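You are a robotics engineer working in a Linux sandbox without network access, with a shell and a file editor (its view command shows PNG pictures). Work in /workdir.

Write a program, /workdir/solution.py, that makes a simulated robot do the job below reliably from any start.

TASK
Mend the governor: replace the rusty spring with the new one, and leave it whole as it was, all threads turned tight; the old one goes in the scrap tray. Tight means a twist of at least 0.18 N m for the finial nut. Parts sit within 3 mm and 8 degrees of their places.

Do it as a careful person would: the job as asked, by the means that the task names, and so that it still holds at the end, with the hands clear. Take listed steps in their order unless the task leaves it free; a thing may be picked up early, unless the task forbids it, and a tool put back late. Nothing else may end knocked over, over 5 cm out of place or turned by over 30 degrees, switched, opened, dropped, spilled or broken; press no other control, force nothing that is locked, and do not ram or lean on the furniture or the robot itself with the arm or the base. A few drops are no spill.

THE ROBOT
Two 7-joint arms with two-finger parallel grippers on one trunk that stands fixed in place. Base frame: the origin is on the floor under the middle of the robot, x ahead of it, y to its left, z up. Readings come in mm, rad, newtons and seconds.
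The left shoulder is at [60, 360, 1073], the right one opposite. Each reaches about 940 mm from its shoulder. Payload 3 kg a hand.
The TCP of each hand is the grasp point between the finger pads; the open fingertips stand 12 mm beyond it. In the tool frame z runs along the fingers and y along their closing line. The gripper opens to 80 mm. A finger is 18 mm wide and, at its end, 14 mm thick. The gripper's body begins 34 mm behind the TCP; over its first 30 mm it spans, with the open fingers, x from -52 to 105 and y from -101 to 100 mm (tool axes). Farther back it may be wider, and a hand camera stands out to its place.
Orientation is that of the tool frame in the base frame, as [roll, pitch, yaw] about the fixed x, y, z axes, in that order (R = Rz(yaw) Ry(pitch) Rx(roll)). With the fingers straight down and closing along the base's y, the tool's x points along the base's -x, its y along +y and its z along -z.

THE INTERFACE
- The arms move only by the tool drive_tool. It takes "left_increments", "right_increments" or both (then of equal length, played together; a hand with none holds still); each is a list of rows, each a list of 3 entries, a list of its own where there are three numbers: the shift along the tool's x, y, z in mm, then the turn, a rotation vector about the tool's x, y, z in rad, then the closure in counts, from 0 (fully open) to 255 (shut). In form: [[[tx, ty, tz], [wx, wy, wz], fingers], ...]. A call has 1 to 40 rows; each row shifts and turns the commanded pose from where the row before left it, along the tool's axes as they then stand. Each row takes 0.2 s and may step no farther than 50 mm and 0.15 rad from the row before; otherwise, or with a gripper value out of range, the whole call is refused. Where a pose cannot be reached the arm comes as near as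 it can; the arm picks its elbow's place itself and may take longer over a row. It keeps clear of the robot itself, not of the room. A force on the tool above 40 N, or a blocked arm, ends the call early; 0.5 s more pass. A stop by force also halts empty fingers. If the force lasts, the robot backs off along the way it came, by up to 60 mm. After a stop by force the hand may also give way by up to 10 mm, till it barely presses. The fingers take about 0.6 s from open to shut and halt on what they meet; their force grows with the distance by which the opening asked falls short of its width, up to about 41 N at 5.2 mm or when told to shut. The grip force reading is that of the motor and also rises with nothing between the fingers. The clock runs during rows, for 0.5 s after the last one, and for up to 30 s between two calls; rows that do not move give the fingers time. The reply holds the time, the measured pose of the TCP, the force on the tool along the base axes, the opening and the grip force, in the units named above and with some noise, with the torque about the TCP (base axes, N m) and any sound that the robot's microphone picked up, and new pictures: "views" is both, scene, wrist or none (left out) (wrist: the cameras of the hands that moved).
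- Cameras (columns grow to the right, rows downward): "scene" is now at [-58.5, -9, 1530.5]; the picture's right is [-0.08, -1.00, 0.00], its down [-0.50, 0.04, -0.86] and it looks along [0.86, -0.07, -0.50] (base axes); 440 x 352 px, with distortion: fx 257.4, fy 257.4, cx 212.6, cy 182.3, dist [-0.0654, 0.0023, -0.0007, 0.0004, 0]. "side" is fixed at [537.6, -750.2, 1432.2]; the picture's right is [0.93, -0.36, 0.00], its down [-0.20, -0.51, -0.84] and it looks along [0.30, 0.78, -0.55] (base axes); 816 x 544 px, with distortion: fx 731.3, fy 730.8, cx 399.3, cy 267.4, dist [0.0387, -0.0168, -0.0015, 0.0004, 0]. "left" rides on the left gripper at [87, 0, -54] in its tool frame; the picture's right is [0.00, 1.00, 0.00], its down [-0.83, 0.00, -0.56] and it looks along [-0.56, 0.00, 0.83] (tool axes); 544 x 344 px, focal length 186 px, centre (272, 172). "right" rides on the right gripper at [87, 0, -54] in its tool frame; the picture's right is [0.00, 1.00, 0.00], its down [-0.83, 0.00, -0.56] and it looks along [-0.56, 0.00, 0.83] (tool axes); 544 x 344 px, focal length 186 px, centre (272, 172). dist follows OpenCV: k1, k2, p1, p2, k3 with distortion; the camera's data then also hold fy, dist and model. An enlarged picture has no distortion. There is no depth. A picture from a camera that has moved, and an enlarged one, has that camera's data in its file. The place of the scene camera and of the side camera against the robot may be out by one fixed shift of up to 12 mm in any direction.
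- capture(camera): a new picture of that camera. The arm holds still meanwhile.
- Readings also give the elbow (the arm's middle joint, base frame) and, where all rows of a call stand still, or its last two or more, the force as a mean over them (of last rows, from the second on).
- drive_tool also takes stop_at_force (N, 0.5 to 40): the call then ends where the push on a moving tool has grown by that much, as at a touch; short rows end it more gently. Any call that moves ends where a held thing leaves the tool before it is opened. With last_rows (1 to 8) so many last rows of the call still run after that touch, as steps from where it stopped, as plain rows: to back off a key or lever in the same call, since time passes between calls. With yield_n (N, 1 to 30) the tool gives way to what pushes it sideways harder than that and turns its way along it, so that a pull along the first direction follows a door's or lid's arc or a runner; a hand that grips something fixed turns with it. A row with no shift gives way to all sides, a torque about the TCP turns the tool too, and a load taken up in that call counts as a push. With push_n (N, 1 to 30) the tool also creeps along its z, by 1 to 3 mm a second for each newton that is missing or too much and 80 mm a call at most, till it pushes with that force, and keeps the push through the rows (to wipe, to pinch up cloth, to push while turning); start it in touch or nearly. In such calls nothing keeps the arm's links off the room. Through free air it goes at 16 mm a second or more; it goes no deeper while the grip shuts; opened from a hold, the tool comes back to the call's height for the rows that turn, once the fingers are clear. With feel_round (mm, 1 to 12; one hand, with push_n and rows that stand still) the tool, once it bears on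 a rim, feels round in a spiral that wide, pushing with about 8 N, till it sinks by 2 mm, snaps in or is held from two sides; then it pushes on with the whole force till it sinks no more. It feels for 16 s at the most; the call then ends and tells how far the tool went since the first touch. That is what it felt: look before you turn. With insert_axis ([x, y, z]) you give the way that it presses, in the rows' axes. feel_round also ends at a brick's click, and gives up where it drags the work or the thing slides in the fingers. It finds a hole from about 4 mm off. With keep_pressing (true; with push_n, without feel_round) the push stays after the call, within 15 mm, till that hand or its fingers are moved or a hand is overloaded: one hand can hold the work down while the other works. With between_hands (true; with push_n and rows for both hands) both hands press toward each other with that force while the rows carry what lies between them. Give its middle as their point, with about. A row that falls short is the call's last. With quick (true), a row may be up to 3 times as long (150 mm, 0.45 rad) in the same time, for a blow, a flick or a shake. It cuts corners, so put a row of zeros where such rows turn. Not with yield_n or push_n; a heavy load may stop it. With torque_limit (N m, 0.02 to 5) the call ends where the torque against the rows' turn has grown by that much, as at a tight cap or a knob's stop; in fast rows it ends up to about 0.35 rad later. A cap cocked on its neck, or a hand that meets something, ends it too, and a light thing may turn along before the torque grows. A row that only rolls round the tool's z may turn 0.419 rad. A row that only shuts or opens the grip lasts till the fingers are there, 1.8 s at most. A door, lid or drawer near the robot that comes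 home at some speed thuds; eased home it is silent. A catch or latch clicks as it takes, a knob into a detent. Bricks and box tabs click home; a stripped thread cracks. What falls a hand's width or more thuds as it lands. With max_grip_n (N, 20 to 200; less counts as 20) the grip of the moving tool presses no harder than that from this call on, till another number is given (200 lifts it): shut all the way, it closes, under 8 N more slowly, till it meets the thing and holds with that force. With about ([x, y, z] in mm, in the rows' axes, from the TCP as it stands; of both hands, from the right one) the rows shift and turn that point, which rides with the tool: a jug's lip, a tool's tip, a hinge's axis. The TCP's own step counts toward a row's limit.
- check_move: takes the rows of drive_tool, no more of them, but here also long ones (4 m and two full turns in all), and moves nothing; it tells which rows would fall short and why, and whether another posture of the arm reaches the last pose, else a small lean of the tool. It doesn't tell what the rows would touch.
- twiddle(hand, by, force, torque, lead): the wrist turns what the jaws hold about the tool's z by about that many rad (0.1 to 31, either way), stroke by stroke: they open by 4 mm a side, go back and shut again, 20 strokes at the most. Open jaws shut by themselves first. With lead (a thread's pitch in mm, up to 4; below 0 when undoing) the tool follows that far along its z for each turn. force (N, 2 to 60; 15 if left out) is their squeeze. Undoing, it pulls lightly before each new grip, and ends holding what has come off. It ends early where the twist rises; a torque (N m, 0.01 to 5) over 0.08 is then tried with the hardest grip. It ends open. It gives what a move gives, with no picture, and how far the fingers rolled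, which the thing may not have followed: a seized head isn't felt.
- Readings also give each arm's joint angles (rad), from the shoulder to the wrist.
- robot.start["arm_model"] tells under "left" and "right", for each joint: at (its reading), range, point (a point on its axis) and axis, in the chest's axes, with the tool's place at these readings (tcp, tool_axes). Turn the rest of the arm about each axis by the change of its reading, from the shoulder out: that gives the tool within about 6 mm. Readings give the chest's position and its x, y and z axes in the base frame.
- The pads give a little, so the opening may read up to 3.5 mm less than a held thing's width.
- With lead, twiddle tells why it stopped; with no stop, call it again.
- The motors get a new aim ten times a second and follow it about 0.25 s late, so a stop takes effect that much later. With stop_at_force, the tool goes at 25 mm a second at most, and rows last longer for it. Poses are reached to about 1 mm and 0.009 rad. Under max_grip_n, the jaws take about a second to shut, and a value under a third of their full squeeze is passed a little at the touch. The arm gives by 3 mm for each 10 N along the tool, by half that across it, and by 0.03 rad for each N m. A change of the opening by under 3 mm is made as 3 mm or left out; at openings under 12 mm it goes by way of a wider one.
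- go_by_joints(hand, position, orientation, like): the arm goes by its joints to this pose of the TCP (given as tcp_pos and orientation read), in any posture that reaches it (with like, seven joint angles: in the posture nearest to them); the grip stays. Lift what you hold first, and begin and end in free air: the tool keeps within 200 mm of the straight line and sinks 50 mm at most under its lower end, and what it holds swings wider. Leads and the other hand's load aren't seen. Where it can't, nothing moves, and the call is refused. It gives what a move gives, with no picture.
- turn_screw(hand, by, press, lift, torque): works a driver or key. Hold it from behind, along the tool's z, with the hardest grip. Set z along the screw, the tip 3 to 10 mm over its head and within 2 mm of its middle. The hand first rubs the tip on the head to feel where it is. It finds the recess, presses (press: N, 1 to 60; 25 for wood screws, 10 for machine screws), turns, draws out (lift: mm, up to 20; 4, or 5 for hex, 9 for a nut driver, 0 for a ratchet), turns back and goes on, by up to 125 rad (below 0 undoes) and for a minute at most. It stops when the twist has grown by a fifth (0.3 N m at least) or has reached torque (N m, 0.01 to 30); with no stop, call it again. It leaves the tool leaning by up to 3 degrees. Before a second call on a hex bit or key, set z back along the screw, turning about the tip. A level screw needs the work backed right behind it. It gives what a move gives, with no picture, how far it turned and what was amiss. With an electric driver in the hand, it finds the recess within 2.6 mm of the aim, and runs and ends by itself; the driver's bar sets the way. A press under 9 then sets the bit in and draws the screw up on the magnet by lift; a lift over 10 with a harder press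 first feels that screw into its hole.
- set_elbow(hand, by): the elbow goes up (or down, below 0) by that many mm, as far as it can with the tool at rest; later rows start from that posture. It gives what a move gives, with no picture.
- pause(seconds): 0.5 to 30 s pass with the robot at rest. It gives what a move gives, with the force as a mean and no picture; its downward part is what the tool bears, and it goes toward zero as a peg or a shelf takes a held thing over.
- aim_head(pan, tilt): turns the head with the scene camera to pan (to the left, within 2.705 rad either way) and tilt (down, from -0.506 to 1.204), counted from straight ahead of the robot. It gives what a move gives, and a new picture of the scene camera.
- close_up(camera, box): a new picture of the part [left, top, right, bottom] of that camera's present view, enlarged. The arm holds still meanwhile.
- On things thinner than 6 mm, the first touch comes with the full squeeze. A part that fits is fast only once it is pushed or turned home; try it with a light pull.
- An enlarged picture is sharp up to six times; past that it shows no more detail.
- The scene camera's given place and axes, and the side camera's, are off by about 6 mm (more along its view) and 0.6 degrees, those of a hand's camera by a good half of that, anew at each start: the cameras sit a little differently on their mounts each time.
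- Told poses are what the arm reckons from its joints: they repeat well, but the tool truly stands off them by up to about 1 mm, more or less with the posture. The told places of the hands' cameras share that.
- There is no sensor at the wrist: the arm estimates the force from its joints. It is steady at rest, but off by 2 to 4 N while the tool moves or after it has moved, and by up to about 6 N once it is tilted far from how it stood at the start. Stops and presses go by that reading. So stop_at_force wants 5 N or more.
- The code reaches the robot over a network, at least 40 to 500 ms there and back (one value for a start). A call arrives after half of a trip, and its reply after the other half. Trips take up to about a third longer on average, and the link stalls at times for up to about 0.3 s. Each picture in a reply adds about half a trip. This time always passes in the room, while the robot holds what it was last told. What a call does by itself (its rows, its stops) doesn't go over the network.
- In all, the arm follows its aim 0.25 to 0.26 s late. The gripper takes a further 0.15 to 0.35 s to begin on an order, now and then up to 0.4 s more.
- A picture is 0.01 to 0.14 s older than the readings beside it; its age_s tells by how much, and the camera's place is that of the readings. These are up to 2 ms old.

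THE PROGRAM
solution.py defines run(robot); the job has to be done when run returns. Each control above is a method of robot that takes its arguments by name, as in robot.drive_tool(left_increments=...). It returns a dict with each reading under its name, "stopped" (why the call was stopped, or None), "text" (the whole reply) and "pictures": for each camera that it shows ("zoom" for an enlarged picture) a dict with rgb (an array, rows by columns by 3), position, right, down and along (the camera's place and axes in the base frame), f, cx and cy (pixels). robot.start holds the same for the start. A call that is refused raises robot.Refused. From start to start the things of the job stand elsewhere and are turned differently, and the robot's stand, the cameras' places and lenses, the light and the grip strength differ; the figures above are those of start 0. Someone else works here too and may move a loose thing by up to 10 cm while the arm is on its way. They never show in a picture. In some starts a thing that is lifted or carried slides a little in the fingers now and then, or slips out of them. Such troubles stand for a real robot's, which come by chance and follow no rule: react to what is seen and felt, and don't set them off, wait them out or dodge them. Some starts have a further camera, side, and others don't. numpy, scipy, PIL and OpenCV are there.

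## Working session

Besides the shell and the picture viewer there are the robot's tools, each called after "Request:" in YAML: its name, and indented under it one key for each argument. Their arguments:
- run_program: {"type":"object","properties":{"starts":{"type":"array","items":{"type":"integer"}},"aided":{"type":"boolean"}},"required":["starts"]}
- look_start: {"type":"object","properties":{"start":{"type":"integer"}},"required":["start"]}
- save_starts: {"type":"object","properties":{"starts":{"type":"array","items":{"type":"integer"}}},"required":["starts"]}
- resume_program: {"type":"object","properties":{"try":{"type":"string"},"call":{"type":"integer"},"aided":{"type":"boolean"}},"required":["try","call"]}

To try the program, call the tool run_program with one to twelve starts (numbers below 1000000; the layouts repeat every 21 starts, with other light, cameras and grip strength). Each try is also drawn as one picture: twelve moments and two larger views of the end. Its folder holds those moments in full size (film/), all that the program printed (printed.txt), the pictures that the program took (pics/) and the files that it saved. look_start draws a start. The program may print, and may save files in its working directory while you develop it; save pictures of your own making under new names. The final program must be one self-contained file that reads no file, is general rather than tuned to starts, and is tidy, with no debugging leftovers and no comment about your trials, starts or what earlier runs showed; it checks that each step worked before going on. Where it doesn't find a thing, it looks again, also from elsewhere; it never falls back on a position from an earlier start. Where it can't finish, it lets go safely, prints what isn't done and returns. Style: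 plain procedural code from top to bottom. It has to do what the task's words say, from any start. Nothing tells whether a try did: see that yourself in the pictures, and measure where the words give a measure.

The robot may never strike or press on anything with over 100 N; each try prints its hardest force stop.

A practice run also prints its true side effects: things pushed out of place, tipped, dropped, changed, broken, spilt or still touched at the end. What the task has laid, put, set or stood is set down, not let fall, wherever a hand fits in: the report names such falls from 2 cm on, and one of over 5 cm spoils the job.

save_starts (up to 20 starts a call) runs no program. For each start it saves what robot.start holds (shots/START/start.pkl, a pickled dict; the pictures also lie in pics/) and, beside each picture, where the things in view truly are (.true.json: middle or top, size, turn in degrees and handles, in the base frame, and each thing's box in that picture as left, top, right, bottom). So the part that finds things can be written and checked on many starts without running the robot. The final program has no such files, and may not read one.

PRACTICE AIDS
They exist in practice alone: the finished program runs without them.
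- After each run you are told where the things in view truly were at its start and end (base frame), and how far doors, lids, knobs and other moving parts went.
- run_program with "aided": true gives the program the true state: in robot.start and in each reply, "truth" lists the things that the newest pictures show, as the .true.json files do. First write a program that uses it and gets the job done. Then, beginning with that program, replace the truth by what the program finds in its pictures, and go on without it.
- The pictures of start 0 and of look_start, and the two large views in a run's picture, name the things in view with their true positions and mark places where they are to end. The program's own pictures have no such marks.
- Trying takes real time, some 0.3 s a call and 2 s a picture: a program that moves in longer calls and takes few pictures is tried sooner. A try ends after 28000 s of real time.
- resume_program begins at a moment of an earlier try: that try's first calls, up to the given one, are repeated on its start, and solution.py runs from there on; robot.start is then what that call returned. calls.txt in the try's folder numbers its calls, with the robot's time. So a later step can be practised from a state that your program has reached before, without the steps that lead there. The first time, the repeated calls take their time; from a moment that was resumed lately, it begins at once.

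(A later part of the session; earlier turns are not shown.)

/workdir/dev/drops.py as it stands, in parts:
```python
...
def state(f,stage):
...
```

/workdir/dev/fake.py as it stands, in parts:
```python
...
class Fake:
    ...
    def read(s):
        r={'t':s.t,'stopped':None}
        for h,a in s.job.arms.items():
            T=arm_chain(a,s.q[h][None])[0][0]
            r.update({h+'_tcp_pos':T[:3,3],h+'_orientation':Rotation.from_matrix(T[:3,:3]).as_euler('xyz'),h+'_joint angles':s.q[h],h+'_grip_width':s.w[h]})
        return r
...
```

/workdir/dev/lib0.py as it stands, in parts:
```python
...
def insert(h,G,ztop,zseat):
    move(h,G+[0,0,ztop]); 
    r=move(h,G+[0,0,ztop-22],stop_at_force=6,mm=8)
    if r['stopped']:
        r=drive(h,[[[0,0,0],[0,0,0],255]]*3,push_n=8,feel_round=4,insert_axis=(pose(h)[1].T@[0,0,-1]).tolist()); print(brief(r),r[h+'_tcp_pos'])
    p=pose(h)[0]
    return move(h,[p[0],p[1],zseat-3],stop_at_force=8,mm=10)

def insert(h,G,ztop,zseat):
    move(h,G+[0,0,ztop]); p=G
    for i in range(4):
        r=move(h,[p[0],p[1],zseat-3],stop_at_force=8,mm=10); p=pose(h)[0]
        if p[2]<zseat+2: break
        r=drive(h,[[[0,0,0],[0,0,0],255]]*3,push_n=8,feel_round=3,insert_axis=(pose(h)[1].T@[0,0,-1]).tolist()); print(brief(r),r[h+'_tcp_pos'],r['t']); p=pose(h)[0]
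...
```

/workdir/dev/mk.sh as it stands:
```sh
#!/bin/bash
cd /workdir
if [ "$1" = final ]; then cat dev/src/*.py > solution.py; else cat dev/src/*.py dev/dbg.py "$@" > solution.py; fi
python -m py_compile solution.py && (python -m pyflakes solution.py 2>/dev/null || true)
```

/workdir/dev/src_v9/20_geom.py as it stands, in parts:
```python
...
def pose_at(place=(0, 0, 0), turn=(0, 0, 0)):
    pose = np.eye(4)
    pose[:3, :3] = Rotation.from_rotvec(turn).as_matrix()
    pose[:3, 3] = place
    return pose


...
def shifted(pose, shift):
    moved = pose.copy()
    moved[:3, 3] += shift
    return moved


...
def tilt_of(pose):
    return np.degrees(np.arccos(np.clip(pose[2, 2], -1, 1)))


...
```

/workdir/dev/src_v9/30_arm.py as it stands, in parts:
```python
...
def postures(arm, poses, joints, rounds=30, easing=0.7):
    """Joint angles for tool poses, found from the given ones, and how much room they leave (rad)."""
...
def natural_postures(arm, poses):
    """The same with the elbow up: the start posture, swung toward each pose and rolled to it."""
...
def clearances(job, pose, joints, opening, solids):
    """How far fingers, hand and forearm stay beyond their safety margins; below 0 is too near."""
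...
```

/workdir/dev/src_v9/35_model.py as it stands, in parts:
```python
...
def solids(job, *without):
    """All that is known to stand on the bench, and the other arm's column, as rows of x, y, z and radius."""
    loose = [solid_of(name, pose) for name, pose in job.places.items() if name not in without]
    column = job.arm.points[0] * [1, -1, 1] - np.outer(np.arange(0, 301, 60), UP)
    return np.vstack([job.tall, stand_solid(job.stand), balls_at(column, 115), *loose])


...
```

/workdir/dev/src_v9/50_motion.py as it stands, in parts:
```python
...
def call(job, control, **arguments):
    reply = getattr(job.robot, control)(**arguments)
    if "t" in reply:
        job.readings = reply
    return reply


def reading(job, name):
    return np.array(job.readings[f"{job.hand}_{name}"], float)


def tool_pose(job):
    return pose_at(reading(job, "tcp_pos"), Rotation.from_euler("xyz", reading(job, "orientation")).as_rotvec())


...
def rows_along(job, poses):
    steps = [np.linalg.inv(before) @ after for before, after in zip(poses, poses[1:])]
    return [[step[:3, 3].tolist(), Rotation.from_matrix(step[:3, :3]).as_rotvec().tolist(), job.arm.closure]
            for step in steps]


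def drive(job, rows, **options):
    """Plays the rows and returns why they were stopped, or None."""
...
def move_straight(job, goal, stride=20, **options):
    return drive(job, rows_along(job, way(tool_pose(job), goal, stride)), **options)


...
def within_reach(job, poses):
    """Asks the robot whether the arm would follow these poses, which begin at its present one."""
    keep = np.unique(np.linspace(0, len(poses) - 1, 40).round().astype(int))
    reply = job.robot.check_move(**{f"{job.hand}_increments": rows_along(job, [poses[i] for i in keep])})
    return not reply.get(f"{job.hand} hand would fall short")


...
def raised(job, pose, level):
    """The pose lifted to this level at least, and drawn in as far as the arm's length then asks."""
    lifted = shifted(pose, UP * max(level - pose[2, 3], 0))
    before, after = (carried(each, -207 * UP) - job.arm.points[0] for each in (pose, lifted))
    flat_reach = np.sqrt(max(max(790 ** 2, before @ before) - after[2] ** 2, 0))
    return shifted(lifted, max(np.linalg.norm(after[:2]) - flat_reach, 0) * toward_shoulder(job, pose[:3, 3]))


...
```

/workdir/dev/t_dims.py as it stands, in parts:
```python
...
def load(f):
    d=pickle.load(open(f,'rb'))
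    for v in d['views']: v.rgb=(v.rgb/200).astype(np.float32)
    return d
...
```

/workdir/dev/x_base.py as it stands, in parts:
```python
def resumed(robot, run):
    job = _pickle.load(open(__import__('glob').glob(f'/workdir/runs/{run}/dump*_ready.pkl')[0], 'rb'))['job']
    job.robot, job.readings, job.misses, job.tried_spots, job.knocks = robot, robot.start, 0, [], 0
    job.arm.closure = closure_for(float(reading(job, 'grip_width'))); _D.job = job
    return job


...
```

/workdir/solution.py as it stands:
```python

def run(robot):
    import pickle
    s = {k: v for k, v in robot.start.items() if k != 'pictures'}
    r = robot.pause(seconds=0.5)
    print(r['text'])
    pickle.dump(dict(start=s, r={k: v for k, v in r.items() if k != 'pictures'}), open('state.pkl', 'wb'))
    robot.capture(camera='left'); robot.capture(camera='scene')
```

```bash
cd /workdir && dev/mk.sh final && cat > dev/t_stuck.py <<'EOF'
import sys, pickle; sys.path.insert(0,'/workdir')
import numpy as np, importlib.util
spec=importlib.util.spec_from_file_location('S','/workdir/solution.py'); S=importlib.util.module_from_spec(spec); spec.loader.exec_module(S)
np.set_printoptions(precision=2,suppress=True,linewidth=200)
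job=pickle.load(open('runs/077_start1010/dump02_travel.pkl','rb'))['job']
st=pickle.load(open('runs/078_start1010/state.pkl','rb'))
job.readings=st['r']; job.held=None
print(job.arm.limits.T)
print({k:v[:3,3] for k,v in job.places.items()})
job.places['head'][:2,3]=[501,-17]; job.places['nut'][:2,3]=[417,-60]
start=S.tool_pose(job); q=S.reading(job,'joint angles')[None]
print('natural',S.natural_postures(job.arm,start[None]))
th=S.solids(job)
print('at start',S.clearances(job,start,q[0],40,th))
for level in (job.bench+160,job.bench+340):
  joints=q; room=[1.0]
  for pose in S.way(start,S.raised(job,start,level),20)[1:]:
    joints,room=S.postures(job.arm,pose[None],joints,6,0.0 if room[0]>0.15 else 0.7)
    print(pose[:3,3],joints[0],room,S.clearances(job,pose,joints[0],40,th))
EOF
python dev/t_stuck.py; grep -n "" runs/076_start1010/calls.txt | sed -n '176,188p'
```

```text
[[-2.86 -1.73 -2.86  0.1  -2.86 -0.58 -3.65]
 [ 2.86  1.73  2.86  3.04  2.86  3.12  2.08]]
{'tray': array([644.54, -85.17, 739.29]), 'nut': array([415.96, -58.89, 739.33]), 'head': array([499.74, -11.48, 739.35]), 'rusty spring': array([637.86, -83.02, 744.19]), 'new spring': array([ 494.45, -150.1 ,  812.06])}
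natural (array([[ 0.64,  0.27, -0.01,  2.47,  1.63,  0.73,  0.55]]), array([0.12]))
at start [ 73.53 848.5   76.52  90.7   88.28 123.67  83.27]
[404.6   22.6  859.83] [-0.22  0.72  0.56  2.2  -2.03 -0.54 -2.57] [0.04] [  97.5  1045.78   96.     96.    108.01  134.    102.25]
[404.6   22.6  879.56] [-0.26  0.69  0.62  2.19 -2.12 -0.54 -2.46] [0.04] [  97.5  1243.07   96.     96.    127.74  134.    120.94]
[404.6   22.6  899.29] [-0.29  0.65  0.67  2.18 -2.17 -0.55 -2.37] [0.02] [  97.5  1440.36   96.     96.    147.47  134.    140.68]
[404.6   22.6  860.03] [-0.22  0.72  0.56  2.2  -2.03 -0.54 -2.57] [0.04] [  97.5  1047.82   96.     96.    108.21  134.    102.45]
[404.6   22.6  879.96] [-0.26  0.69  0.63  2.19 -2.12 -0.54 -2.46] [0.04] [  97.5  1247.14   96.     96.    128.15  134.    121.34]
[404.6  22.6 899.9] [-0.29  0.65  0.67  2.18 -2.18 -0.55 -2.36] [0.02] [  97.5  1446.46   96.     96.    148.08  134.    141.29]
[404.6   22.6  919.83] [-0.31  0.6   0.71  2.18 -2.22 -0.58 -2.28] [-0.] [  97.5  1645.78   96.     96.    168.01  134.    161.85]
[404.6   22.6  939.76] [-0.34  0.56  0.74  2.17 -2.25 -0.58 -2.21] [-1.] [  97.5  1845.11   96.     96.    187.94  134.    182.87]
[404.6   22.6  959.69] [-0.36  0.52  0.78  2.16 -2.28 -0.58 -2.15] [-1.] [  97.5  2044.43   96.     96.    207.88  134.    204.31]
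[404.6   22.6  979.63] [-0.38  0.48  0.81  2.15 -2.3  -0.58 -2.09] [-1.] [  97.5  2243.75   96.     96.    227.81  134.    226.16]
[404.6   22.6  999.56] [-0.4   0.43  0.84  2.13 -2.32 -0.58 -2.03] [-1.] [  97.5  2443.07   96.     96.    247.74  134.    246.55]
[ 404.6    22.6  1019.49] [-0.43  0.4   0.87  2.11 -2.33 -0.58 -1.97] [-1.] [  97.5  2642.39   96.     96.    267.67  134.    264.59]
[ 404.6    22.6  1039.42] [-0.45  0.36  0.9   2.09 -2.35 -0.58 -1.92] [-1.] [  97.5  2841.72   96.     96.    287.6   134.    283.17]
[ 404.6    22.6  1059.35] [-0.48  0.32  0.93  2.06 -2.36 -0.58 -1.88] [-1.] [  97.5  3041.04   96.     96.    307.54  134.    302.4 ]
[ 404.6    22.6  1079.29] [-0.51  0.29  0.96  2.03 -2.37 -0.58 -1.83] [-1.] [  97.5  3240.36   96.     96.    327.47  134.    322.41]
176:176 512.1 s check_move
177:177 517.0 s drive_tool
178:178 518.5 s drive_tool
179:179 518.8 s close_up
180:180 520.1 s drive_tool
181:181 522.9 s drive_tool
182:182 524.3 s drive_tool
183:183 526.4 s drive_tool
184:184 528.5 s set_elbow
185:185 529.6 s check_move
186:186 531.1 s drive_tool
187:187 532.7 s drive_tool
188:188 533.9 s set_elbow
```

```bash
cd /workdir && python - <<'EOF'
import re,glob
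n=0;odd=[]
for f in sorted(glob.glob('runs/0[67]*/log.txt')):
    for l in open(f):
        m=re.search(r' q \[([^]]*)\]',l)
        if m:
            q=[float(x) for x in m.group(1).split()]; n+=1
            if q[5]<0.15: odd.append((f.split('/')[1],l.split()[1:6],q))
print(n,len(odd))
for o in odd[:40]: print(o)
EOF
grep -c "travel failed to \[ *390" runs/0[67]*/log.txt | grep -v ':0'; grep -n "push\|nudge\|new spring" runs/077_start1008/log.txt | cut -c1-200 | head -60
```

```text
1026 39
('061_start84', ['#246', '=', 'pick', 'held', 'sleeve'], [-0.71, 1.1, 0.68, 1.72, -2.47, -0.38, -2.08])
('068_start168', ['#227', '=', 'carry', 'goal', '['], [1.3, 1.27, -1.33, 1.68, -1.38, 0.1, -0.46])
('068_start210', ['#243', '=', 'pick', 'held', 'sleeve'], [-0.95, 1.1, 0.98, 2.21, -0.1, 0.1, 1.67])
('068_start231', ['#124', '=', 'carry', 'goal', '[733.9'], [-0.07, 1.07, 0.57, 1.59, -0.73, 0.11, -3.2])
('071_start126', ['#191', '=', 'pick', 'held', 'sleeve'], [-0.53, 0.9, 0.84, 1.75, -0.73, 0.06, -3.26])
('071_start273', ['#191', '=', 'carry', 'goal', '['], [1.36, 1.51, -1.47, 1.8, -0.68, -0.11, -0.95])
('071_start294', ['#190', '=', 'carry', 'goal', '['], [1.33, 1.43, -1.45, 1.72, -1.1, -0.04, -0.59])
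('071_start315', ['#122', '=', 'carry', 'goal', '[732.3'], [-0.06, 1.06, 0.56, 1.59, -0.74, 0.12, -3.17])
('071_start336', ['#123', '=', 'carry', 'goal', '[732.7'], [-0.07, 1.07, 0.57, 1.58, -0.75, 0.13, -3.19])
('071_start357', ['#250', '=', 'pick', 'held', 'sleeve'], [-0.92, 1.05, 0.98, 2.2, 0.12, 0.13, 1.49])
('072_start85', ['#126', '=', 'carry', 'goal', '[641.5'], [0.8, 0.81, -0.31, 1.78, -1.05, 0.04, -1.64])
('072_start86', ['#126', '=', 'carry', 'goal', '[642.6'], [0.76, 0.86, -0.21, 1.68, -0.92, 0.03, -1.92])
('072_start86', ['#181', '=', 'pick', 'held', 'sleeve'], [-0.34, 1.04, 0.74, 2.03, -2.49, -0.35, -2.26])
('072_start90', ['#128', '=', 'carry', 'goal', '[691.8'], [0.67, 0.83, -0.26, 1.72, -0.96, 0.13, -1.66])
('072_start92', ['#158', '=', 'pick', 'held', 'new'], [1.02, 0.95, -0.75, 1.73, -1.83, 0.05, -0.44])
('074_start106', ['#126', '=', 'carry', 'goal', '[641.9'], [0.8, 0.8, -0.31, 1.79, -1.05, 0.04, -1.64])
('074_start107', ['#122', '=', 'carry', 'goal', '[417.2'], [-0.6, 1.12, 1.0, 2.57, -0.1, -0.27, 1.66])
('074_start107', ['#148', '=', 'carry', 'goal', '[641.7'], [0.82, 0.85, -0.26, 1.68, -0.98, 0.14, -1.66])
('074_start108', ['#191', '=', 'carry', 'goal', '['], [-0.02, 0.37, 0.47, 2.6, 0.31, 0.13, -1.45])
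('074_start110', ['#295', '=', 'carry', 'goal', '[588.1'], [0.43, 0.68, 0.25, 1.97, 0.67, 0.09, -1.12])
('074_start110', ['#402', '=', 'carry', 'goal', '[479.4'], [0.37, 0.7, 0.53, 2.03, 0.56, 0.12, -1.39])
('074_start111', ['#128', '=', 'carry', 'goal', '[692.8'], [0.78, 0.85, -0.38, 1.73, -0.96, 0.08, -1.6])
('074_start112', ['#125', '=', 'carry', 'goal', '[692.5'], [0.73, 0.89, -0.27, 1.65, -0.78, 0.06, -1.93])
('074_start113', ['#158', '=', 'pick', 'held', 'new'], [1.06, 0.97, -0.79, 1.74, -1.72, 0.04, -0.5])
('074_start114', ['#199', '=', 'pick', 'held', 'sleeve'], [0.83, 1.09, -0.56, 1.59, -0.73, -0.46, -2.08])
('074_start115', ['#128', '=', 'carry', 'goal', '[577.3'], [-0.26, 0.91, 0.69, 2.07, -0.95, -0.02, -3.29])
('075_start120', ['#102', '=', 'carry', 'goal', '['], [1.69, 0.99, -0.45, 1.95, 0.92, -0.43, -3.1])
('075_start120', ['#127', '=', 'carry', 'goal', '[691.6'], [0.88, 0.92, -0.38, 1.71, -0.21, 0.02, -2.38])
('075_start122', ['#125', '=', 'carry', 'goal', '[576.7'], [-0.25, 0.9, 0.68, 2.07, -0.97, -0.03, -3.27])
('075_start123', ['#113', '=', 'carry', 'goal', '['], [-0.76, 1.13, 1.03, 2.32, 0.16, -0.17, 1.55])
('075_start125', ['#115', '=', 'carry', 'goal', '[659.4'], [-1.06, 1.08, 1.02, 2.23, 0.38, -0.08, 1.38])
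('075_start125', ['#274', '=', 'pick', 'held', 'nut'], [0.68, 0.81, -0.61, 2.06, 0.56, 0.13, 0.44])
('075_start127', ['#126', '=', 'carry', 'goal', '[642.5'], [0.76, 0.8, -0.27, 1.78, -1.04, 0.06, -1.66])
('075_start378', ['#124', '=', 'carry', 'goal', '[733.1'], [-0.07, 1.06, 0.57, 1.58, -0.75, 0.13, -3.19])
('075_start378', ['#228', '=', 'carry', 'goal', '['], [1.31, 1.31, -1.36, 1.69, -1.35, 0.07, -0.46])
('077_start1008', ['#313', '=', 'carry', 'goal', '[638.6'], [0.97, 0.73, -0.44, 2.1, 0.1, 0.01, 0.62])
('077_start1008', ['#350', '=', 'carry', 'goal', '['], [1.31, 1.29, -1.35, 1.69, -1.35, 0.06, -0.48])
('077_start1010', ['#105', '=', 'carry', 'goal', '[464.1'], [1.86, 1.12, -0.95, 2.33, -0.1, -0.52, -1.88])
('077_start1010', ['#130', '=', 'carry', 'goal', '[641.5'], [0.92, 0.88, -0.31, 1.76, -0.17, -0.01, -2.54])
7:  43.5 # 38  find new spring
8:  56.6 # 45      fit4 new spring found 0.76 mid [ 867.6 -129.2  749.4] tilt 90.0 moved [ 3.7 -0.4 -6. ] | err [ 1.6 -1.2 -1.6] true tilt 90 yaw -88.0
9:  56.6 # 45      fit5 new spring found 0.68 mid [ 866.5 -129.1  750.7] tilt 90.0 moved [-1.1  0.2  0. ] | err [ 0.5 -1.1 -0.3] true tilt 90 yaw -88.0
10:  56.6 # 45      fit6 new spring found 0.75 mid [ 867.7 -129.2  749.3] tilt 90.8 moved [ 0.1 -0.  -0.1] | err [ 1.7 -1.2 -1.7] true tilt 90 yaw -88.0
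99: 719.2 #242  bring new spring spindle
100: 719.2 #242    pick new spring
101: 719.2 #242      nudge new spring
102: 719.2 #242          push [  0.6 -18.   18. ] swing 0.05 start [ 862.3 -103.3  761. ] spin 90
103: 751.0 #243          push [  0.6 -18.   18. ] swing 0.05 start [ 862.3 -103.3  761. ] spin 90
105: 795.8 #250    find new spring
106: 824.6 #269        fit29 new spring found 0.86 mid [ 870.5 -189.8  749.5] tilt 90.0 moved [ 0.6 -1.  -5.9] | err [ 0.5 -0.8 -1.5] true tilt 90 yaw -87.0
107: 824.6 #269        fit30 new spring found 0.78 mid [ 870.  -190.   750.7] tilt 90.0 moved [-0.5 -0.2  0. ] | err [-0.  -1.  -0.3] true tilt 90 yaw -87.0
108: 824.6 #269        fit31 new spring found 0.86 mid [ 870.5 -189.8  749.5] tilt 87.2 moved [ 0. -0. -0.] | err [ 0.5 -0.8 -1.5] true tilt 90 yaw -87.0
109: 824.6 #269    pick new spring
110: 824.6 #269      nudge new spring
111: 824.6 #269          push [-1.5 23.  23. ] swing 0.0 start [ 870.9 -220.9  758.6] spin 180
112: 856.0 #270          push [-1.5 23.  23. ] swing 0.0 start [ 870.9 -220.9  758.6] spin 180
114: 898.7 #276    find new spring
116: 931.6 #298        fit32 new spring found 0.81 mid [864.2 -34.9 749.4] tilt 90.0 moved [ 0.3  0.9 -6. ] | err [ 1.2 -1.9 -1.6] true tilt 90 yaw -87.0
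117: 931.6 #298        fit33 new spring found 0.65 mid [864.3 -34.7 750.7] tilt 90.0 moved [0.1 0.2 0. ] | err [ 1.3 -1.7 -0.3] true tilt 90 yaw -87.0
118: 931.6 #298        fit34 new spring found 0.79 mid [864.4 -34.9 749.4] tilt 87.3 moved [ 0.2 -0.  -0.1] | err [ 1.4 -1.9 -1.6] true tilt 90 yaw -87.0
119: 931.6 #298    pick new spring
120: 943.7 #304        fit35 new spring found 0.96 mid [864.  -35.6 750.6] tilt 90.0 moved [-0.2 -0.7 -0.1] | err [ 1.  -2.6 -0.4] true tilt 90 yaw -87.0
121: 951.7 #308      = pick held new spring tcp [861.5 -37.5 786.6] tilt 26 head -149 q [ 0.41  1.32 -0.06  0.81  0.23  0.57 -0.31] w 21.1 g 32.2 cpu 1.7
128: 969.6 #316    find new spring
129: 997.5 #335        fit36 new spring found 0.86 mid [628.1 -62.6 750.4] tilt 90.0 moved [ 1.2  3.3 -5. ] | err [ 1.1 -0.6 -0.6] true tilt 90 yaw -92.0
130: 997.5 #335        fit37 new spring found 0.81 mid [628.1 -62.6 750.7] tilt 90.0 moved [ 0. -0.  0.] | err [ 1.1 -0.6 -0.3] true tilt 90 yaw -92.0
131: 997.5 #335        fit38 new spring found 0.85 mid [628.3 -62.6 750.4] tilt 91.7 moved [ 0.2 -0.1 -0. ] | err [ 1.3 -0.6 -0.6] true tilt 90 yaw -92.0
132: 997.5 #335    pick new spring
133:1003.6 #340        fit39 new spring found 0.99 mid [627.2 -63.5 750.6] tilt 90.0 moved [-0.9 -0.9 -0.1] | err [ 0.2 -1.5 -0.4] true tilt 90 yaw -92.0
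134:1011.1 #344      = pick held new spring tcp [620.6 -63.7 787.8] tilt 10 head 178 q [ 1.06  0.76 -0.54  1.95  0.61  0.45  0.16] w 21.1 g 32.1 cpu 0.3
135:1011.1 #344    put_on_spindle new spring
138:1021.7 #349          fit40 new spring found 0.54 mid [ 801.6 -156.8  948.5] tilt 0.7 moved [ 0.4 -0.2  0.1] | err [-0.4 -1.8 -2.5] true tilt 180 yaw 126.0
139:1021.7 #349          fit41 new spring found 0.67 mid [ 801.4 -156.8  954.4] tilt 45.4 moved [ 6.6 -2.5  9.1] | err [-0.6 -1.8  3.4] true tilt 180 yaw 126.0
145:1038.4 #353        > drive_tool {'push_n': 8, 'feel_round': 4} tcp [ 792.6 -154.1  861.1] w 21.1 F [-4.1  1.7  2.5] | the right tool went since the first touch: [-0.7, -0.7, -67.4] 
149:1044.8 #357        fit42 new spring found 0.90 mid [ 801.2 -155.8  822.6] tilt 0.0 moved [ 0.3  0.1 -1.7] | err [ 1.2 -0.8 -3.4] true tilt 180 yaw 126.0
165:1090.0 #376        > drive_tool {'push_n': 8, 'feel_round': 4} tcp [ 799.2 -155.   865.6] w 25.0 F [-1.7 -1.3  0.9] | the right tool went since the first touch: [-2.4, 0.9, -80.2] 
170:1097.4 #379        > drive_tool {'push_n': 8, 'feel_round': 4} tcp [ 798.3 -155.   862.4] w 25.0 F [-1.5 -0.4  0.9] | the right tool went since the first touch: [-0.8, -0.1, -0.1] stopped in row 3
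```

View /workdir/runs/076_start1008/film.png

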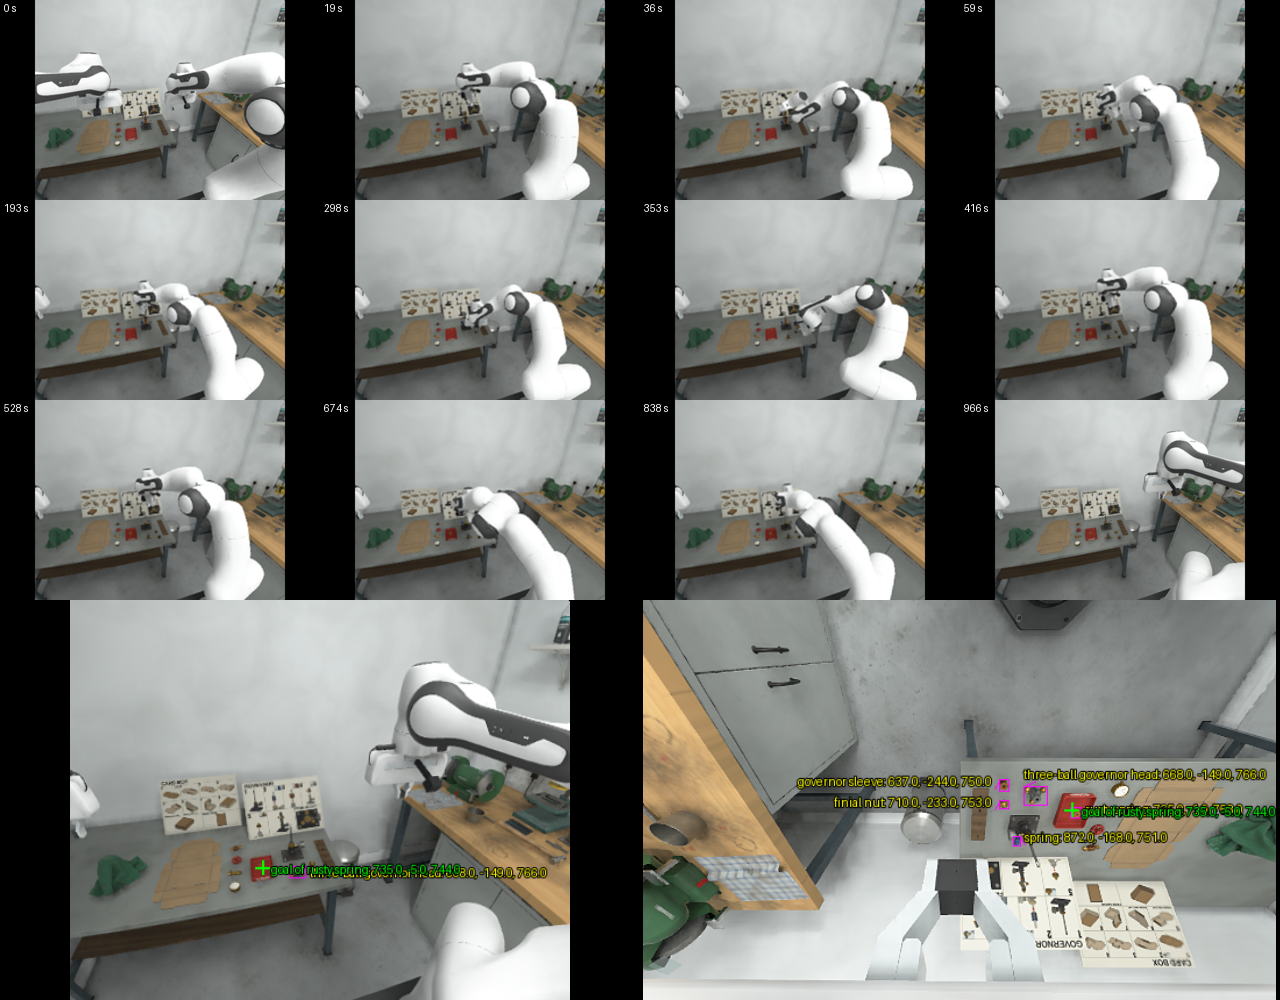

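```bash
cd /workdir && python - <<'EOF'
import re,glob
for f in sorted(glob.glob('runs/0[5-7]*/log.txt')):
    L=open(f).read().split('\n'); last=None; out=[]; pend=None
    for l in L:
        m=re.search(r'fit\d+ new spring found ([\d.]+) mid \[([^]]*)\]',l)
        if m and float(m.group(1))>0.55:
            p=[float(x) for x in m.group(2).split()]
            if pend: out.append(f"   {last[:2]} -> {p[:2]} rolled {p[1]-last[1]:.0f} | {pend}"); pend=None
            last=p
        if ' push [' in l: pend=l.split('push',1)[1]
    if out: print(f); print('\n'.join(out))
EOF
cat dev/x_flick2.py; cat dev/t_push5.py; cut -c1-100 runs/076_start1008/calls.txt | sed -n '195,235p' | tr '\n' ';'
```

```text
def run(robot):
    job = resumed(robot, '071_start315')
    later = _pickle.load(open('/workdir/runs/071_start315/dump02_fail.pkl', 'rb'))['job']
    job.places = {**later.places, 'new spring': job.places['new spring']}
    import os
    f = '/workdir/v/flick315.pkl'
    if not os.path.exists(f):
        _pickle.dump(next(pushes(job, 'new spring')), open(f, 'wb'))
    start, end, _ = _pickle.load(open(f, 'rb'))
    fwd = (end - start)[:3, 3] * [1, 1, 0]; fwd /= np.linalg.norm(fwd)
    start = shifted(start, NEARER * fwd)
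    end = shifted(end, END * fwd)
    path = [start, end]
    if RUNUP:
        path = [shifted(start, -RUNUP[0] * fwd + RUNUP[1] * UP), start, end]
    print(travel(job, shifted(path[0], 30 * UP), path[0]), path[0][:3, 3])
    move_straight(job, path[0], 4, stop_at_force=8)
    print(tool_pose(job)[:3, 3])
    drive(job, rows_along(job, path))
    print(tool_pose(job)[:3, 3], end[:3, 3])
    move_straight(job, shifted(tool_pose(job), 60 * UP))
    call(job, 'pause', seconds=3); look(job)
    print(_D.truth.get('spring', {}).get('centre'))
exec(open('dev/t_dump.py').read().split("if __name__")[0])
name='new spring'
def shifts_to_room(job,name):
    a=bearing(job.places[name][:3,2])-np.pi/2; return [90*np.array([np.cos(a),np.sin(a),0])]
for seed in eval(sys.argv[1]):
    job,d=load('runs/032_start0/dump01_ready.pkl'); f,_=load('runs/032_start0/dump02_fail.pkl'); job.places=f.places; job.misses=0
    rng=np.random.default_rng(seed); e=rng.uniform(-1,1,3)*[2.5,1.5,2]; r=rng.uniform(-1,1,3)*[1,1,0.7]
    job.stand=shifted(job.stand,np.array([800,-155,740])+e-job.stand[:3,3]); job.bench=job.stand[2,3]
    job.places[name]=resting(name,np.array([866,-128,740])+e+r,2+rng.normal()*1.5,90)
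    print(e.round(1),r.round(1),[(round((b-a)[1,3]),round(180-tilt_of(a)),round(np.degrees(bearing(a[:3,2]))),round(np.degrees(spin_of(a)))) for a,b,o in islice(pushes(job,name),1)],flush=True)
195 631.5 s capture;196 632.2 s check_move;197 635.2 s drive_tool;198 635.5 s close_up;199 636.1 s check_move;200 642.6 s drive_tool;201 643.0 s close_up;202 674.0 s drive_tool;203 704.3 s check_move;204 705.7 s drive_tool;205 708.1 s drive_tool;206 710.7 s drive_tool;207 713.1 s drive_tool;208 714.1 s drive_tool;209 715.2 s drive_tool;210 715.8 s check_move;211 717.6 s drive_tool;212 720.4 s drive_tool;213 720.6 s capture;214 721.1 s check_move;215 724.5 s drive_tool;216 724.8 s capture;217 725.2 s check_move;218 728.6 s drive_tool;219 728.9 s capture;220 729.3 s check_move;221 732.7 s drive_tool;222 733.0 s capture;223 733.7 s check_move;224 736.7 s drive_tool;225 737.0 s close_up;226 737.7 s check_move;227 738.9 s drive_tool;228 745.5 s drive_tool;229 746.6 s drive_tool;230 746.9 s close_up;231 777.3 s check_move;232 779.7 s drive_tool;233 780.0 s capture;234 781.6 s set_elbow;235 781.9 s check_move;Traceback (most recent call last):
  File "<stdin>", line 8, in <module>
TypeError: 'NoneType' object is not subscriptable
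```

```bash
cd /workdir && python - <<'EOF'
import re,glob
for f in sorted(glob.glob('runs/0[5-7]*/log.txt')):
    L=open(f).read().split('\n'); last=None; out=[]; pend=None
    for l in L:
        m=re.search(r'fit\d+ new spring found ([\d.]+) mid \[([^]]*)\]',l)
        if m and float(m.group(1))>0.55:
            p=[float(x) for x in m.group(2).split()]
            if pend and last: out.append(f"   {last[:2]} -> {p[:2]} rolled {p[1]-last[1]:.0f} | {pend}"); pend=None
            last=p
        if ' push [' in l: pend=l.split('push',1)[1]
    if out: print(f); print('\n'.join(out))
EOF
cat dev/x_base.py; cat dev/t_dump.py; for d in runs/0[67]*/; do if grep -q "RUNUP" $d/solution.py 2>/dev/null; then echo $d $(grep -h "^NEARER\|^END\|^RUNUP" $d/solution.py) $(tail -1 $d/printed.txt); fi; done
```

```text
runs/069_start189/log.txt
   [871.4, -192.1] -> [870.8, -192.4] rolled -0 |  [  0.7 -20.   20. ] swing 0.05 start [ 859.4 -100.7  759.7] spin 90
runs/070_start231/log.txt
   [901.9, -81.2] -> [901.4, -81.3] rolled -0 |  [  0.5 -15.   15. ] swing 0.13 start [ 862.9 -103.3  759.4] spin 90
   [901.9, -81.1] -> [930.9, -166.5] rolled -85 |  [  4.8 -14.2  15. ] swing 0.0 start [884.5 -54.  758.3] spin 15
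runs/071_start273/log.txt
   [867.1, -129.1] -> [871.4, -205.1] rolled -76 |  [  0.7 -20.   20. ] swing 0.05 start [ 861.9 -101.8  761. ] spin 90
runs/071_start294/log.txt
   [866.3, -129.1] -> [875.6, -239.3] rolled -110 |  [  0.8 -20.   20. ] swing 0.05 start [ 860.7 -101.8  760.9] spin 90
runs/071_start315/log.txt
   [866.1, -126.8] -> [870.3, -181.4] rolled -55 |  [  0.8 -20.   20. ] swing 0.05 start [860.9 -99.5 760.6] spin 90
runs/071_start336/log.txt
   [866.7, -127.5] -> [872.9, -213.7] rolled -86 |  [  0.8 -20.   20. ] swing 0.05 start [ 860.9 -100.2  760.4] spin 90
runs/071_start357/log.txt
   [868.4, -127.8] -> [880.0, -214.9] rolled -87 |  [  0.8 -19.   19. ] swing 0.05 start [ 863.  -100.5  760.8] spin 90
runs/074_start105/log.txt
   [866.5, -127.5] -> [875.1, -221.1] rolled -94 |  [  0.8 -19.   19. ] swing 0.05 start [ 860.7 -101.7  761.1] spin 90
runs/075_start378/log.txt
   [866.8, -129.5] -> [921.3, -191.9] rolled -62 |  [  0.6 -18.   18. ] swing 0.05 start [ 861.  -103.6  760.6] spin 90
runs/077_start1008/log.txt
   [867.7, -129.2] -> [870.5, -189.8] rolled -61 |  [  0.6 -18.   18. ] swing 0.05 start [ 862.3 -103.3  761. ] spin 90
   [870.5, -189.8] -> [864.2, -34.9] rolled 155 |  [-1.5 23.  23. ] swing 0.0 start [ 870.9 -220.9  758.6] spin 180


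def resumed(robot, run):
    job = _pickle.load(open(__import__('glob').glob(f'/workdir/runs/{run}/dump*_ready.pkl')[0], 'rb'))['job']
    job.robot, job.readings, job.misses, job.tried_spots, job.knocks = robot, robot.start, 0, [], 0
    job.arm.closure = closure_for(float(reading(job, 'grip_width'))); _D.job = job
    return job


def show(job, tag, name='finial nut'):
    look(job, tool_pose(job)[:3, 3], 70); t = _D.truth.get(name, {})
    print(tag, 't', job.readings['t'], 'tcp', reading(job, 'tcp_pos'), 'tilt', round(180 - tilt_of(tool_pose(job)), 1), 'w', reading(job, 'grip_width'), 'F', reading(job, 'contact_force'), 'q7', reading(job, 'joint angles')[6], '| true', t.get('centre'), t.get('tilt'), t.get('yaw'))
exec(open('dev/off.py').read())
NAMES=['fingers','fing/bench','hand','hand/clutter','hand/bench','arm','arm/bench']
def load(f):
    d=pickle.load(open(f,'rb')); job=d['job']; job.robot=SimpleNamespace(check_move=lambda **k:{}); return job,d
def why(job,goal):
    global way_is_free
    def wf(job,legs,things):
        joints,opening,room=reading(job,"joint angles")[None],float(reading(job,"grip_width")),[1.0]
        at_start=clearances(job,legs[0][0],joints[0],opening,things)
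        for k,(leg,needed) in enumerate(zip(legs,(np.minimum(at_start,0)-1,6,6,6,-1))):
            for j,pose in enumerate(leg[1:]):
                joints,room=postures(job.arm,pose[None],joints,6,0.0 if room[0]>0.15 else 0.7); c=clearances(job,pose,joints[0],opening,things)
                if room[0]<-0.3 or (c<needed).any():
                    print(f'level {legs[1][0][2,3]:.0f} leg {k} {j+1}/{len(leg)-1} room {room[0]:.2f} q {joints[0]}',[(NAMES[i],round(c[i],1)) for i in np.flatnonzero(c<needed)]); return False
        return True
    old=way_is_free; way_is_free=wf; r=plan_route(job,goal,goal); way_is_free=old; return r
if __name__=='__main__':
    job,d=load(sys.argv[1]); print(tool_pose(job)[:3,3],d['goal'][:3,3],reading(job,'joint angles')); print(natural_postures(job.arm,d['goal'][None])); why(job,d['goal'])
runs/073_start315/ NEARER, END, RUNUP = 2, 2, None [874.0, -192.0, 751.0]
```

```bash
cd /workdir && cat > dev/x_flick3.py <<'EOF'

def run(robot):
    job = resumed(robot, '077_start1008')
    start = tool_pose(job)
    fwd = np.array([0.035, -1, 0])
    def at(run, climb, swing):
        return pose_at(start[:3, 3] + run * fwd + climb * UP, swing * np.cross(fwd, UP)) @ shifted(start, -start[:3, 3])
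    path = [at(*p) for p in PATH]
    print(start[:3, 3], 180 - tilt_of(start), within_reach(job, [start] + path))
    if not np.allclose(path[0], start):
        move_straight(job, path[0], 4, stop_at_force=8)
    print(tool_pose(job)[:3, 3], drive(job, rows_along(job, path), **OPT), tool_pose(job)[:3, 3])
    move_straight(job, shifted(tool_pose(job), 30 * UP + 0.1 * (start - path[-1])[:3, 3]))
    call(job, 'pause', seconds=3)
EOF
cat > dev/fl.sh <<'EOF'
#!/bin/bash
cd /workdir; echo -e "\nPATH, OPT = $1, ${2:-dict()}" > v/par.py; dev/mk.sh dev/x_base.py v/par.py dev/x_flick3.py
EOF
chmod +x dev/fl.sh; dev/fl.sh "[(0,0,0),(18,18,0.05)]"
```

```text
(no output)
```

Request:
resume_program:
  try: "076_start1008"
  call: 207

```text
start 1008: the program ran to its end; ended at 720 s after 4 calls; force stops 0; side effects: none; picture: runs/079_start1008/film.png
truly, at the start (base frame, mm): spring middle [866.0, -128.0, 751.0], turned -88.0 degrees; governor sleeve middle [800.0, -155.0, 850.0], turned -90.0 degrees; three-ball governor head middle [805.0, -155.0, 886.0], turned -90.0 degrees; finial nut middle [800.0, -155.0, 925.0], turned -90.0 degrees; rusty spring middle [800.0, -155.0, 826.0], turned -90.0 degrees; scrap tray top [735.0, -5.0, 744.0], turned -90.0 degrees; peg board middle [765.0, -310.0, 750.0], turned -90.0 degrees
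truly, at the end (base frame, mm): spring middle [872.0, -170.0, 751.0], turned -86.0 degrees; governor sleeve middle [637.0, -244.0, 750.0], turned -8.0 degrees; three-ball governor head middle [668.0, -149.0, 766.0], turned -90.0 degrees; finial nut middle [710.0, -233.0, 753.0], turned 179.0 degrees; rusty spring middle [735.0, -1.0, 758.0], turned 114.0 degrees; scrap tray top [735.0, -5.0, 744.0], turned -90.0 degrees; scrap tray middle [735.0, -5.0, 752.0], turned -90.0 degrees; leaflet middle [1067.0, -163.0, 873.0], turned -89.0 degrees; peg board middle [765.0, -310.0, 750.0], turned -90.0 degrees; red handwheel middle [825.0, 110.0, 749.0], turned -90.0 degrees; bronze injector middle [904.0, 114.0, 749.0], turned -78.0 degrees; steam whistle middle [741.0, 114.0, 749.0], turned -100.0 degrees; pressure gauge middle [650.0, 114.0, 749.0], turned -82.0 degrees; brown card box right back ear middle [858.0, 202.0, 741.0], turned to 0.0 degrees (shut 90.0, open 0.0); brown card box right side middle [770.0, 202.0, 741.0], turned to 0.0 degrees (shut 90.0, open 0.0); brown card box right lid wing middle [944.0, 212.0, 741.0], turned to 0.0 degrees (shut 90.0, open 0.0)
truly, parts that move: brown card box right side turns from 90 (shut) to 0 (open) degrees: 0 at the start, 0 to 0 on the way, 0 at the end; brown card box right back ear turns from 90 (shut) to 0 (open) degrees: 0 at the start, 0 to 0 on the way, 0 at the end; brown card box right front ear turns from 90 (shut) to 0 (open) degrees: -0 at the start, -0 to -0 on the way, -0 at the end; brown card box right lid wing turns from 90 (shut) to 0 (open) degrees: 0 at the start, 0 to 0 on the way, 0 at the end; brown card box inner wall turns from 90 (shut) to 0 (open) degrees: 0 at the start, 0 to 0 on the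 way, 0 at the end; brown card box front wall turns from 90 (shut) to 0 (open) degrees: -0 at the start, -0 to -0 on the way, -0 at the end
[ 863.6 -105.5  759.3] 25.722996896512853 True
[ 863.6 -105.5  759.3] None [ 864.  -123.2  778. ]
```

```bash
cd /workdir && dev/fl.sh "[(-25,0,0),(0,0,0),(18,18,0.05)]"
```

```text
(no output)
```

Request:
resume_program:
  try: "076_start1008"
  call: 207

```text
start 1008: the program ran to its end; ended at 722 s after 5 calls; force stops 0; side effects: none; picture: runs/080_start1008/film.png
truly, at the start (base frame, mm): spring middle [866.0, -128.0, 751.0], turned -88.0 degrees; governor sleeve middle [800.0, -155.0, 850.0], turned -90.0 degrees; three-ball governor head middle [805.0, -155.0, 886.0], turned -90.0 degrees; finial nut middle [800.0, -155.0, 925.0], turned -90.0 degrees; rusty spring middle [800.0, -155.0, 826.0], turned -90.0 degrees; scrap tray top [735.0, -5.0, 744.0], turned -90.0 degrees; peg board middle [765.0, -310.0, 750.0], turned -90.0 degrees
truly, at the end (base frame, mm): spring middle [885.0, -243.0, 751.0], turned -82.0 degrees; governor sleeve middle [637.0, -244.0, 750.0], turned -8.0 degrees; three-ball governor head middle [668.0, -149.0, 766.0], turned -90.0 degrees; finial nut middle [710.0, -233.0, 753.0], turned 179.0 degrees; rusty spring middle [735.0, -1.0, 758.0], turned 114.0 degrees; scrap tray top [735.0, -5.0, 744.0], turned -90.0 degrees; scrap tray middle [735.0, -5.0, 752.0], turned -90.0 degrees; leaflet middle [1067.0, -163.0, 873.0], turned -89.0 degrees; peg board middle [765.0, -310.0, 750.0], turned -90.0 degrees; red handwheel middle [825.0, 110.0, 749.0], turned -90.0 degrees; bronze injector middle [904.0, 114.0, 749.0], turned -78.0 degrees; steam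 whistle middle [741.0, 114.0, 749.0], turned -100.0 degrees; pressure gauge middle [650.0, 114.0, 749.0], turned -82.0 degrees; brown card box right back ear middle [858.0, 202.0, 741.0], turned to 0.0 degrees (shut 90.0, open 0.0); brown card box right side middle [770.0, 202.0, 741.0], turned to 0.0 degrees (shut 90.0, open 0.0); brown card box right lid wing middle [944.0, 212.0, 741.0], turned to 0.0 degrees (shut 90.0, open 0.0)
truly, parts that move: brown card box right back ear turns from 90 (shut) to 0 (open) degrees: 0 at the start, 0 to 0 on the way, 0 at the end; brown card box right side turns from 90 (shut) to 0 (open) degrees: 0 at the start, 0 to 0 on the way, 0 at the end; brown card box right lid wing turns from 90 (shut) to 0 (open) degrees: 0 at the start, 0 to 0 on the way, 0 at the end
[ 863.6 -105.5  759.3] 25.722996896512853 False
[860.9 -87.9 759.4] None [ 862.1 -130.5  777.5]
```

```bash
cd /workdir && dev/fl.sh "[(-18,0,-0.09),(0,0,0),(18,18,0.05)]"
```

```text
(no output)
```

Request:
resume_program:
  try: "076_start1008"
  call: 207

```text
start 1008: the program ran to its end; ended at 721 s after 5 calls; force stops 0; side effects: none; picture: runs/081_start1008/film.png
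truly, at the start (base frame, mm): spring middle [866.0, -128.0, 751.0], turned -88.0 degrees; governor sleeve middle [800.0, -155.0, 850.0], turned -90.0 degrees; three-ball governor head middle [805.0, -155.0, 886.0], turned -90.0 degrees; finial nut middle [800.0, -155.0, 925.0], turned -90.0 degrees; rusty spring middle [800.0, -155.0, 826.0], turned -90.0 degrees; scrap tray top [735.0, -5.0, 744.0], turned -90.0 degrees; peg board middle [765.0, -310.0, 750.0], turned -90.0 degrees
truly, at the end (base frame, mm): spring middle [880.0, -239.0, 751.0], turned -84.0 degrees; governor sleeve middle [637.0, -244.0, 750.0], turned -8.0 degrees; three-ball governor head middle [668.0, -149.0, 766.0], turned -90.0 degrees; finial nut middle [710.0, -233.0, 753.0], turned 179.0 degrees; rusty spring middle [735.0, -1.0, 758.0], turned 114.0 degrees; scrap tray top [735.0, -5.0, 744.0], turned -90.0 degrees; scrap tray middle [735.0, -5.0, 752.0], turned -90.0 degrees; leaflet middle [1067.0, -163.0, 873.0], turned -89.0 degrees; peg board middle [765.0, -310.0, 750.0], turned -90.0 degrees; red handwheel middle [825.0, 110.0, 749.0], turned -90.0 degrees; bronze injector middle [904.0, 114.0, 749.0], turned -78.0 degrees; steam whistle middle [741.0, 114.0, 749.0], turned -100.0 degrees; pressure gauge middle [650.0, 114.0, 749.0], turned -82.0 degrees; brown card box right back ear middle [858.0, 202.0, 741.0], turned to 0.0 degrees (shut 90.0, open 0.0); brown card box right side middle [770.0, 202.0, 741.0], turned to 0.0 degrees (shut 90.0, open 0.0); brown card box right lid wing middle [944.0, 212.0, 741.0], turned to 0.0 degrees (shut 90.0, open 0.0)
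truly, parts that move: brown card box right back ear turns from 90 (shut) to 0 (open) degrees: 0 at the start, 0 to 0 on the way, 0 at the end; brown card box right side turns from 90 (shut) to 0 (open) degrees: 0 at the start, 0 to 0 on the way, 0 at the end; brown card box right lid wing turns from 90 (shut) to 0 (open) degrees: 0 at the start, 0 to 0 on the way, 0 at the end
[ 863.6 -105.5  759.3] 25.722996896512853 True
[862.7 -87.6 760.1] None [ 864.1 -123.1  776.8]
```

```bash
cd /workdir && for r in 071_start294 071_start315 074_start105 077_start1008 075_start378; do echo $r; n=$(grep -n " push \[" runs/$r/log.txt | tail -n +2 | head -1 | sed 's/.*#\s*\([0-9]*\).*/\1/'); grep -A3 " push \[" runs/$r/log.txt | grep -v fit | cut -c1-150 | sed -n '1,7p'; sed -n "$((n)),$((n+9))p" runs/$r/calls.txt | tr '\n' ';'; echo; done
```

```text
071_start294
 430.9 #148          push [  0.8 -20.   20. ] swing 0.05 start [ 860.7 -101.8  760.9] spin 90
 462.8 #149          push [  0.8 -20.   20. ] swing 0.05 start [ 860.7 -101.8  760.9] spin 90
 504.1 #155      = pick held None tcp [ 861.4 -119.   808.1] tilt 28 head 90 q [ 0.56  1.26 -0.41  0.91 -0.04  0.76  2.06] w 0.0 g 25.2 cpu 69.1
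 504.1 #155    find new spring
149 462.8 s drive_tool;150 493.0 s check_move;151 498.5 s drive_tool;152 499.8 s drive_tool;153 502.1 s drive_tool;154 503.0 s drive_tool;155 504.1 s drive_tool;156 504.5 s check_move;157 506.2 s drive_tool;158 508.9 s drive_tool;
071_start315
 426.3 #144          push [  0.8 -20.   20. ] swing 0.05 start [860.9 -99.5 760.6] spin 90
 457.7 #145          push [  0.8 -20.   20. ] swing 0.05 start [860.9 -99.5 760.6] spin 90
 500.1 #152      = pick held None tcp [ 861.8 -117.2  808.6] tilt 28 head 91 q [ 0.59  1.27 -0.47  0.9   0.03  0.77  2.04] w 0.0 g 30.0 cpu 77.7
 500.1 #152    find new spring
145 457.7 s drive_tool;146 487.8 s check_move;147 489.0 s drive_tool;148 494.4 s drive_tool;149 496.1 s drive_tool;150 498.3 s drive_tool;151 499.1 s drive_tool;152 500.1 s drive_tool;153 500.3 s check_move;154 501.9 s drive_tool;
074_start105
 422.4 #149          push [  0.8 -19.   19. ] swing 0.05 start [ 860.7 -101.7  761.1] spin 90
 454.2 #150          push [  0.8 -19.   19. ] swing 0.05 start [ 860.7 -101.7  761.1] spin 90
 499.4 #157      = pick held None tcp [ 861.3 -120.3  806.6] tilt 28 head 91 q [ 0.68  1.33 -0.66  0.9   0.28  0.78  1.94] w 0.0 g 24.9 cpu 63.1
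 499.4 #157    find new spring
150 454.2 s drive_tool;151 484.4 s check_move;152 485.9 s drive_tool;153 493.1 s drive_tool;154 495.1 s drive_tool;155 497.4 s drive_tool;156 498.3 s drive_tool;157 499.4 s drive_tool;158 499.7 s check_move;159 501.4 s drive_tool;
077_start1008
 719.2 #242          push [  0.6 -18.   18. ] swing 0.05 start [ 862.3 -103.3  761. ] spin 90
 751.0 #243          push [  0.6 -18.   18. ] swing 0.05 start [ 862.3 -103.3  761. ] spin 90
 795.8 #250      = pick held None tcp [ 862.9 -119.5  806.4] tilt 28 head 91 q [ 0.69  1.35 -0.7   0.87  0.33  0.8   1.93] w 0.0 g 24.4 cpu 62.9
 795.8 #250    find new spring
--
 824.6 #269          push [-1.5 23.  23. ] swing 0.0 start [ 870.9 -220.9  758.6] spin 180
 856.0 #270          push [-1.5 23.  23. ] swing 0.0 start [ 870.9 -220.9  758.6] spin 180
243 751.0 s drive_tool;244 780.6 s check_move;245 781.9 s drive_tool;246 789.3 s drive_tool;247 791.3 s drive_tool;248 793.7 s drive_tool;249 794.6 s drive_tool;250 795.8 s drive_tool;251 796.2 s check_move;252 798.0 s drive_tool;
075_start378
 431.6 #146          push [  0.6 -18.   18. ] swing 0.05 start [ 861.  -103.6  760.6] spin 90
 463.4 #147          push [  0.6 -18.   18. ] swing 0.05 start [ 861.  -103.6  760.6] spin 90
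 494.9 #148          > set_elbow {'hand': 'right', 'by': 21.724909235857012} tcp [669.4 -40.9 843.8] w 0.0 F [-1.5  0.  -0.3] |  [ 319.8 -281.9 1254.1
 510.6 #155      = pick held None tcp [ 860.6 -120.6  805.3] tilt 27 head 90 q [ 0.6   1.27 -0.48  0.91  0.06  0.76  2.03] w 0.0 g 33.0 cpu 64.6
 510.6 #155    find new spring
147 463.4 s drive_tool;148 494.9 s set_elbow;149 495.4 s check_move;150 496.8 s drive_tool;151 503.9 s drive_tool;152 505.9 s drive_tool;153 508.3 s drive_tool;154 509.5 s drive_tool;155 510.6 s drive_tool;156 511.0 s check_move;
```

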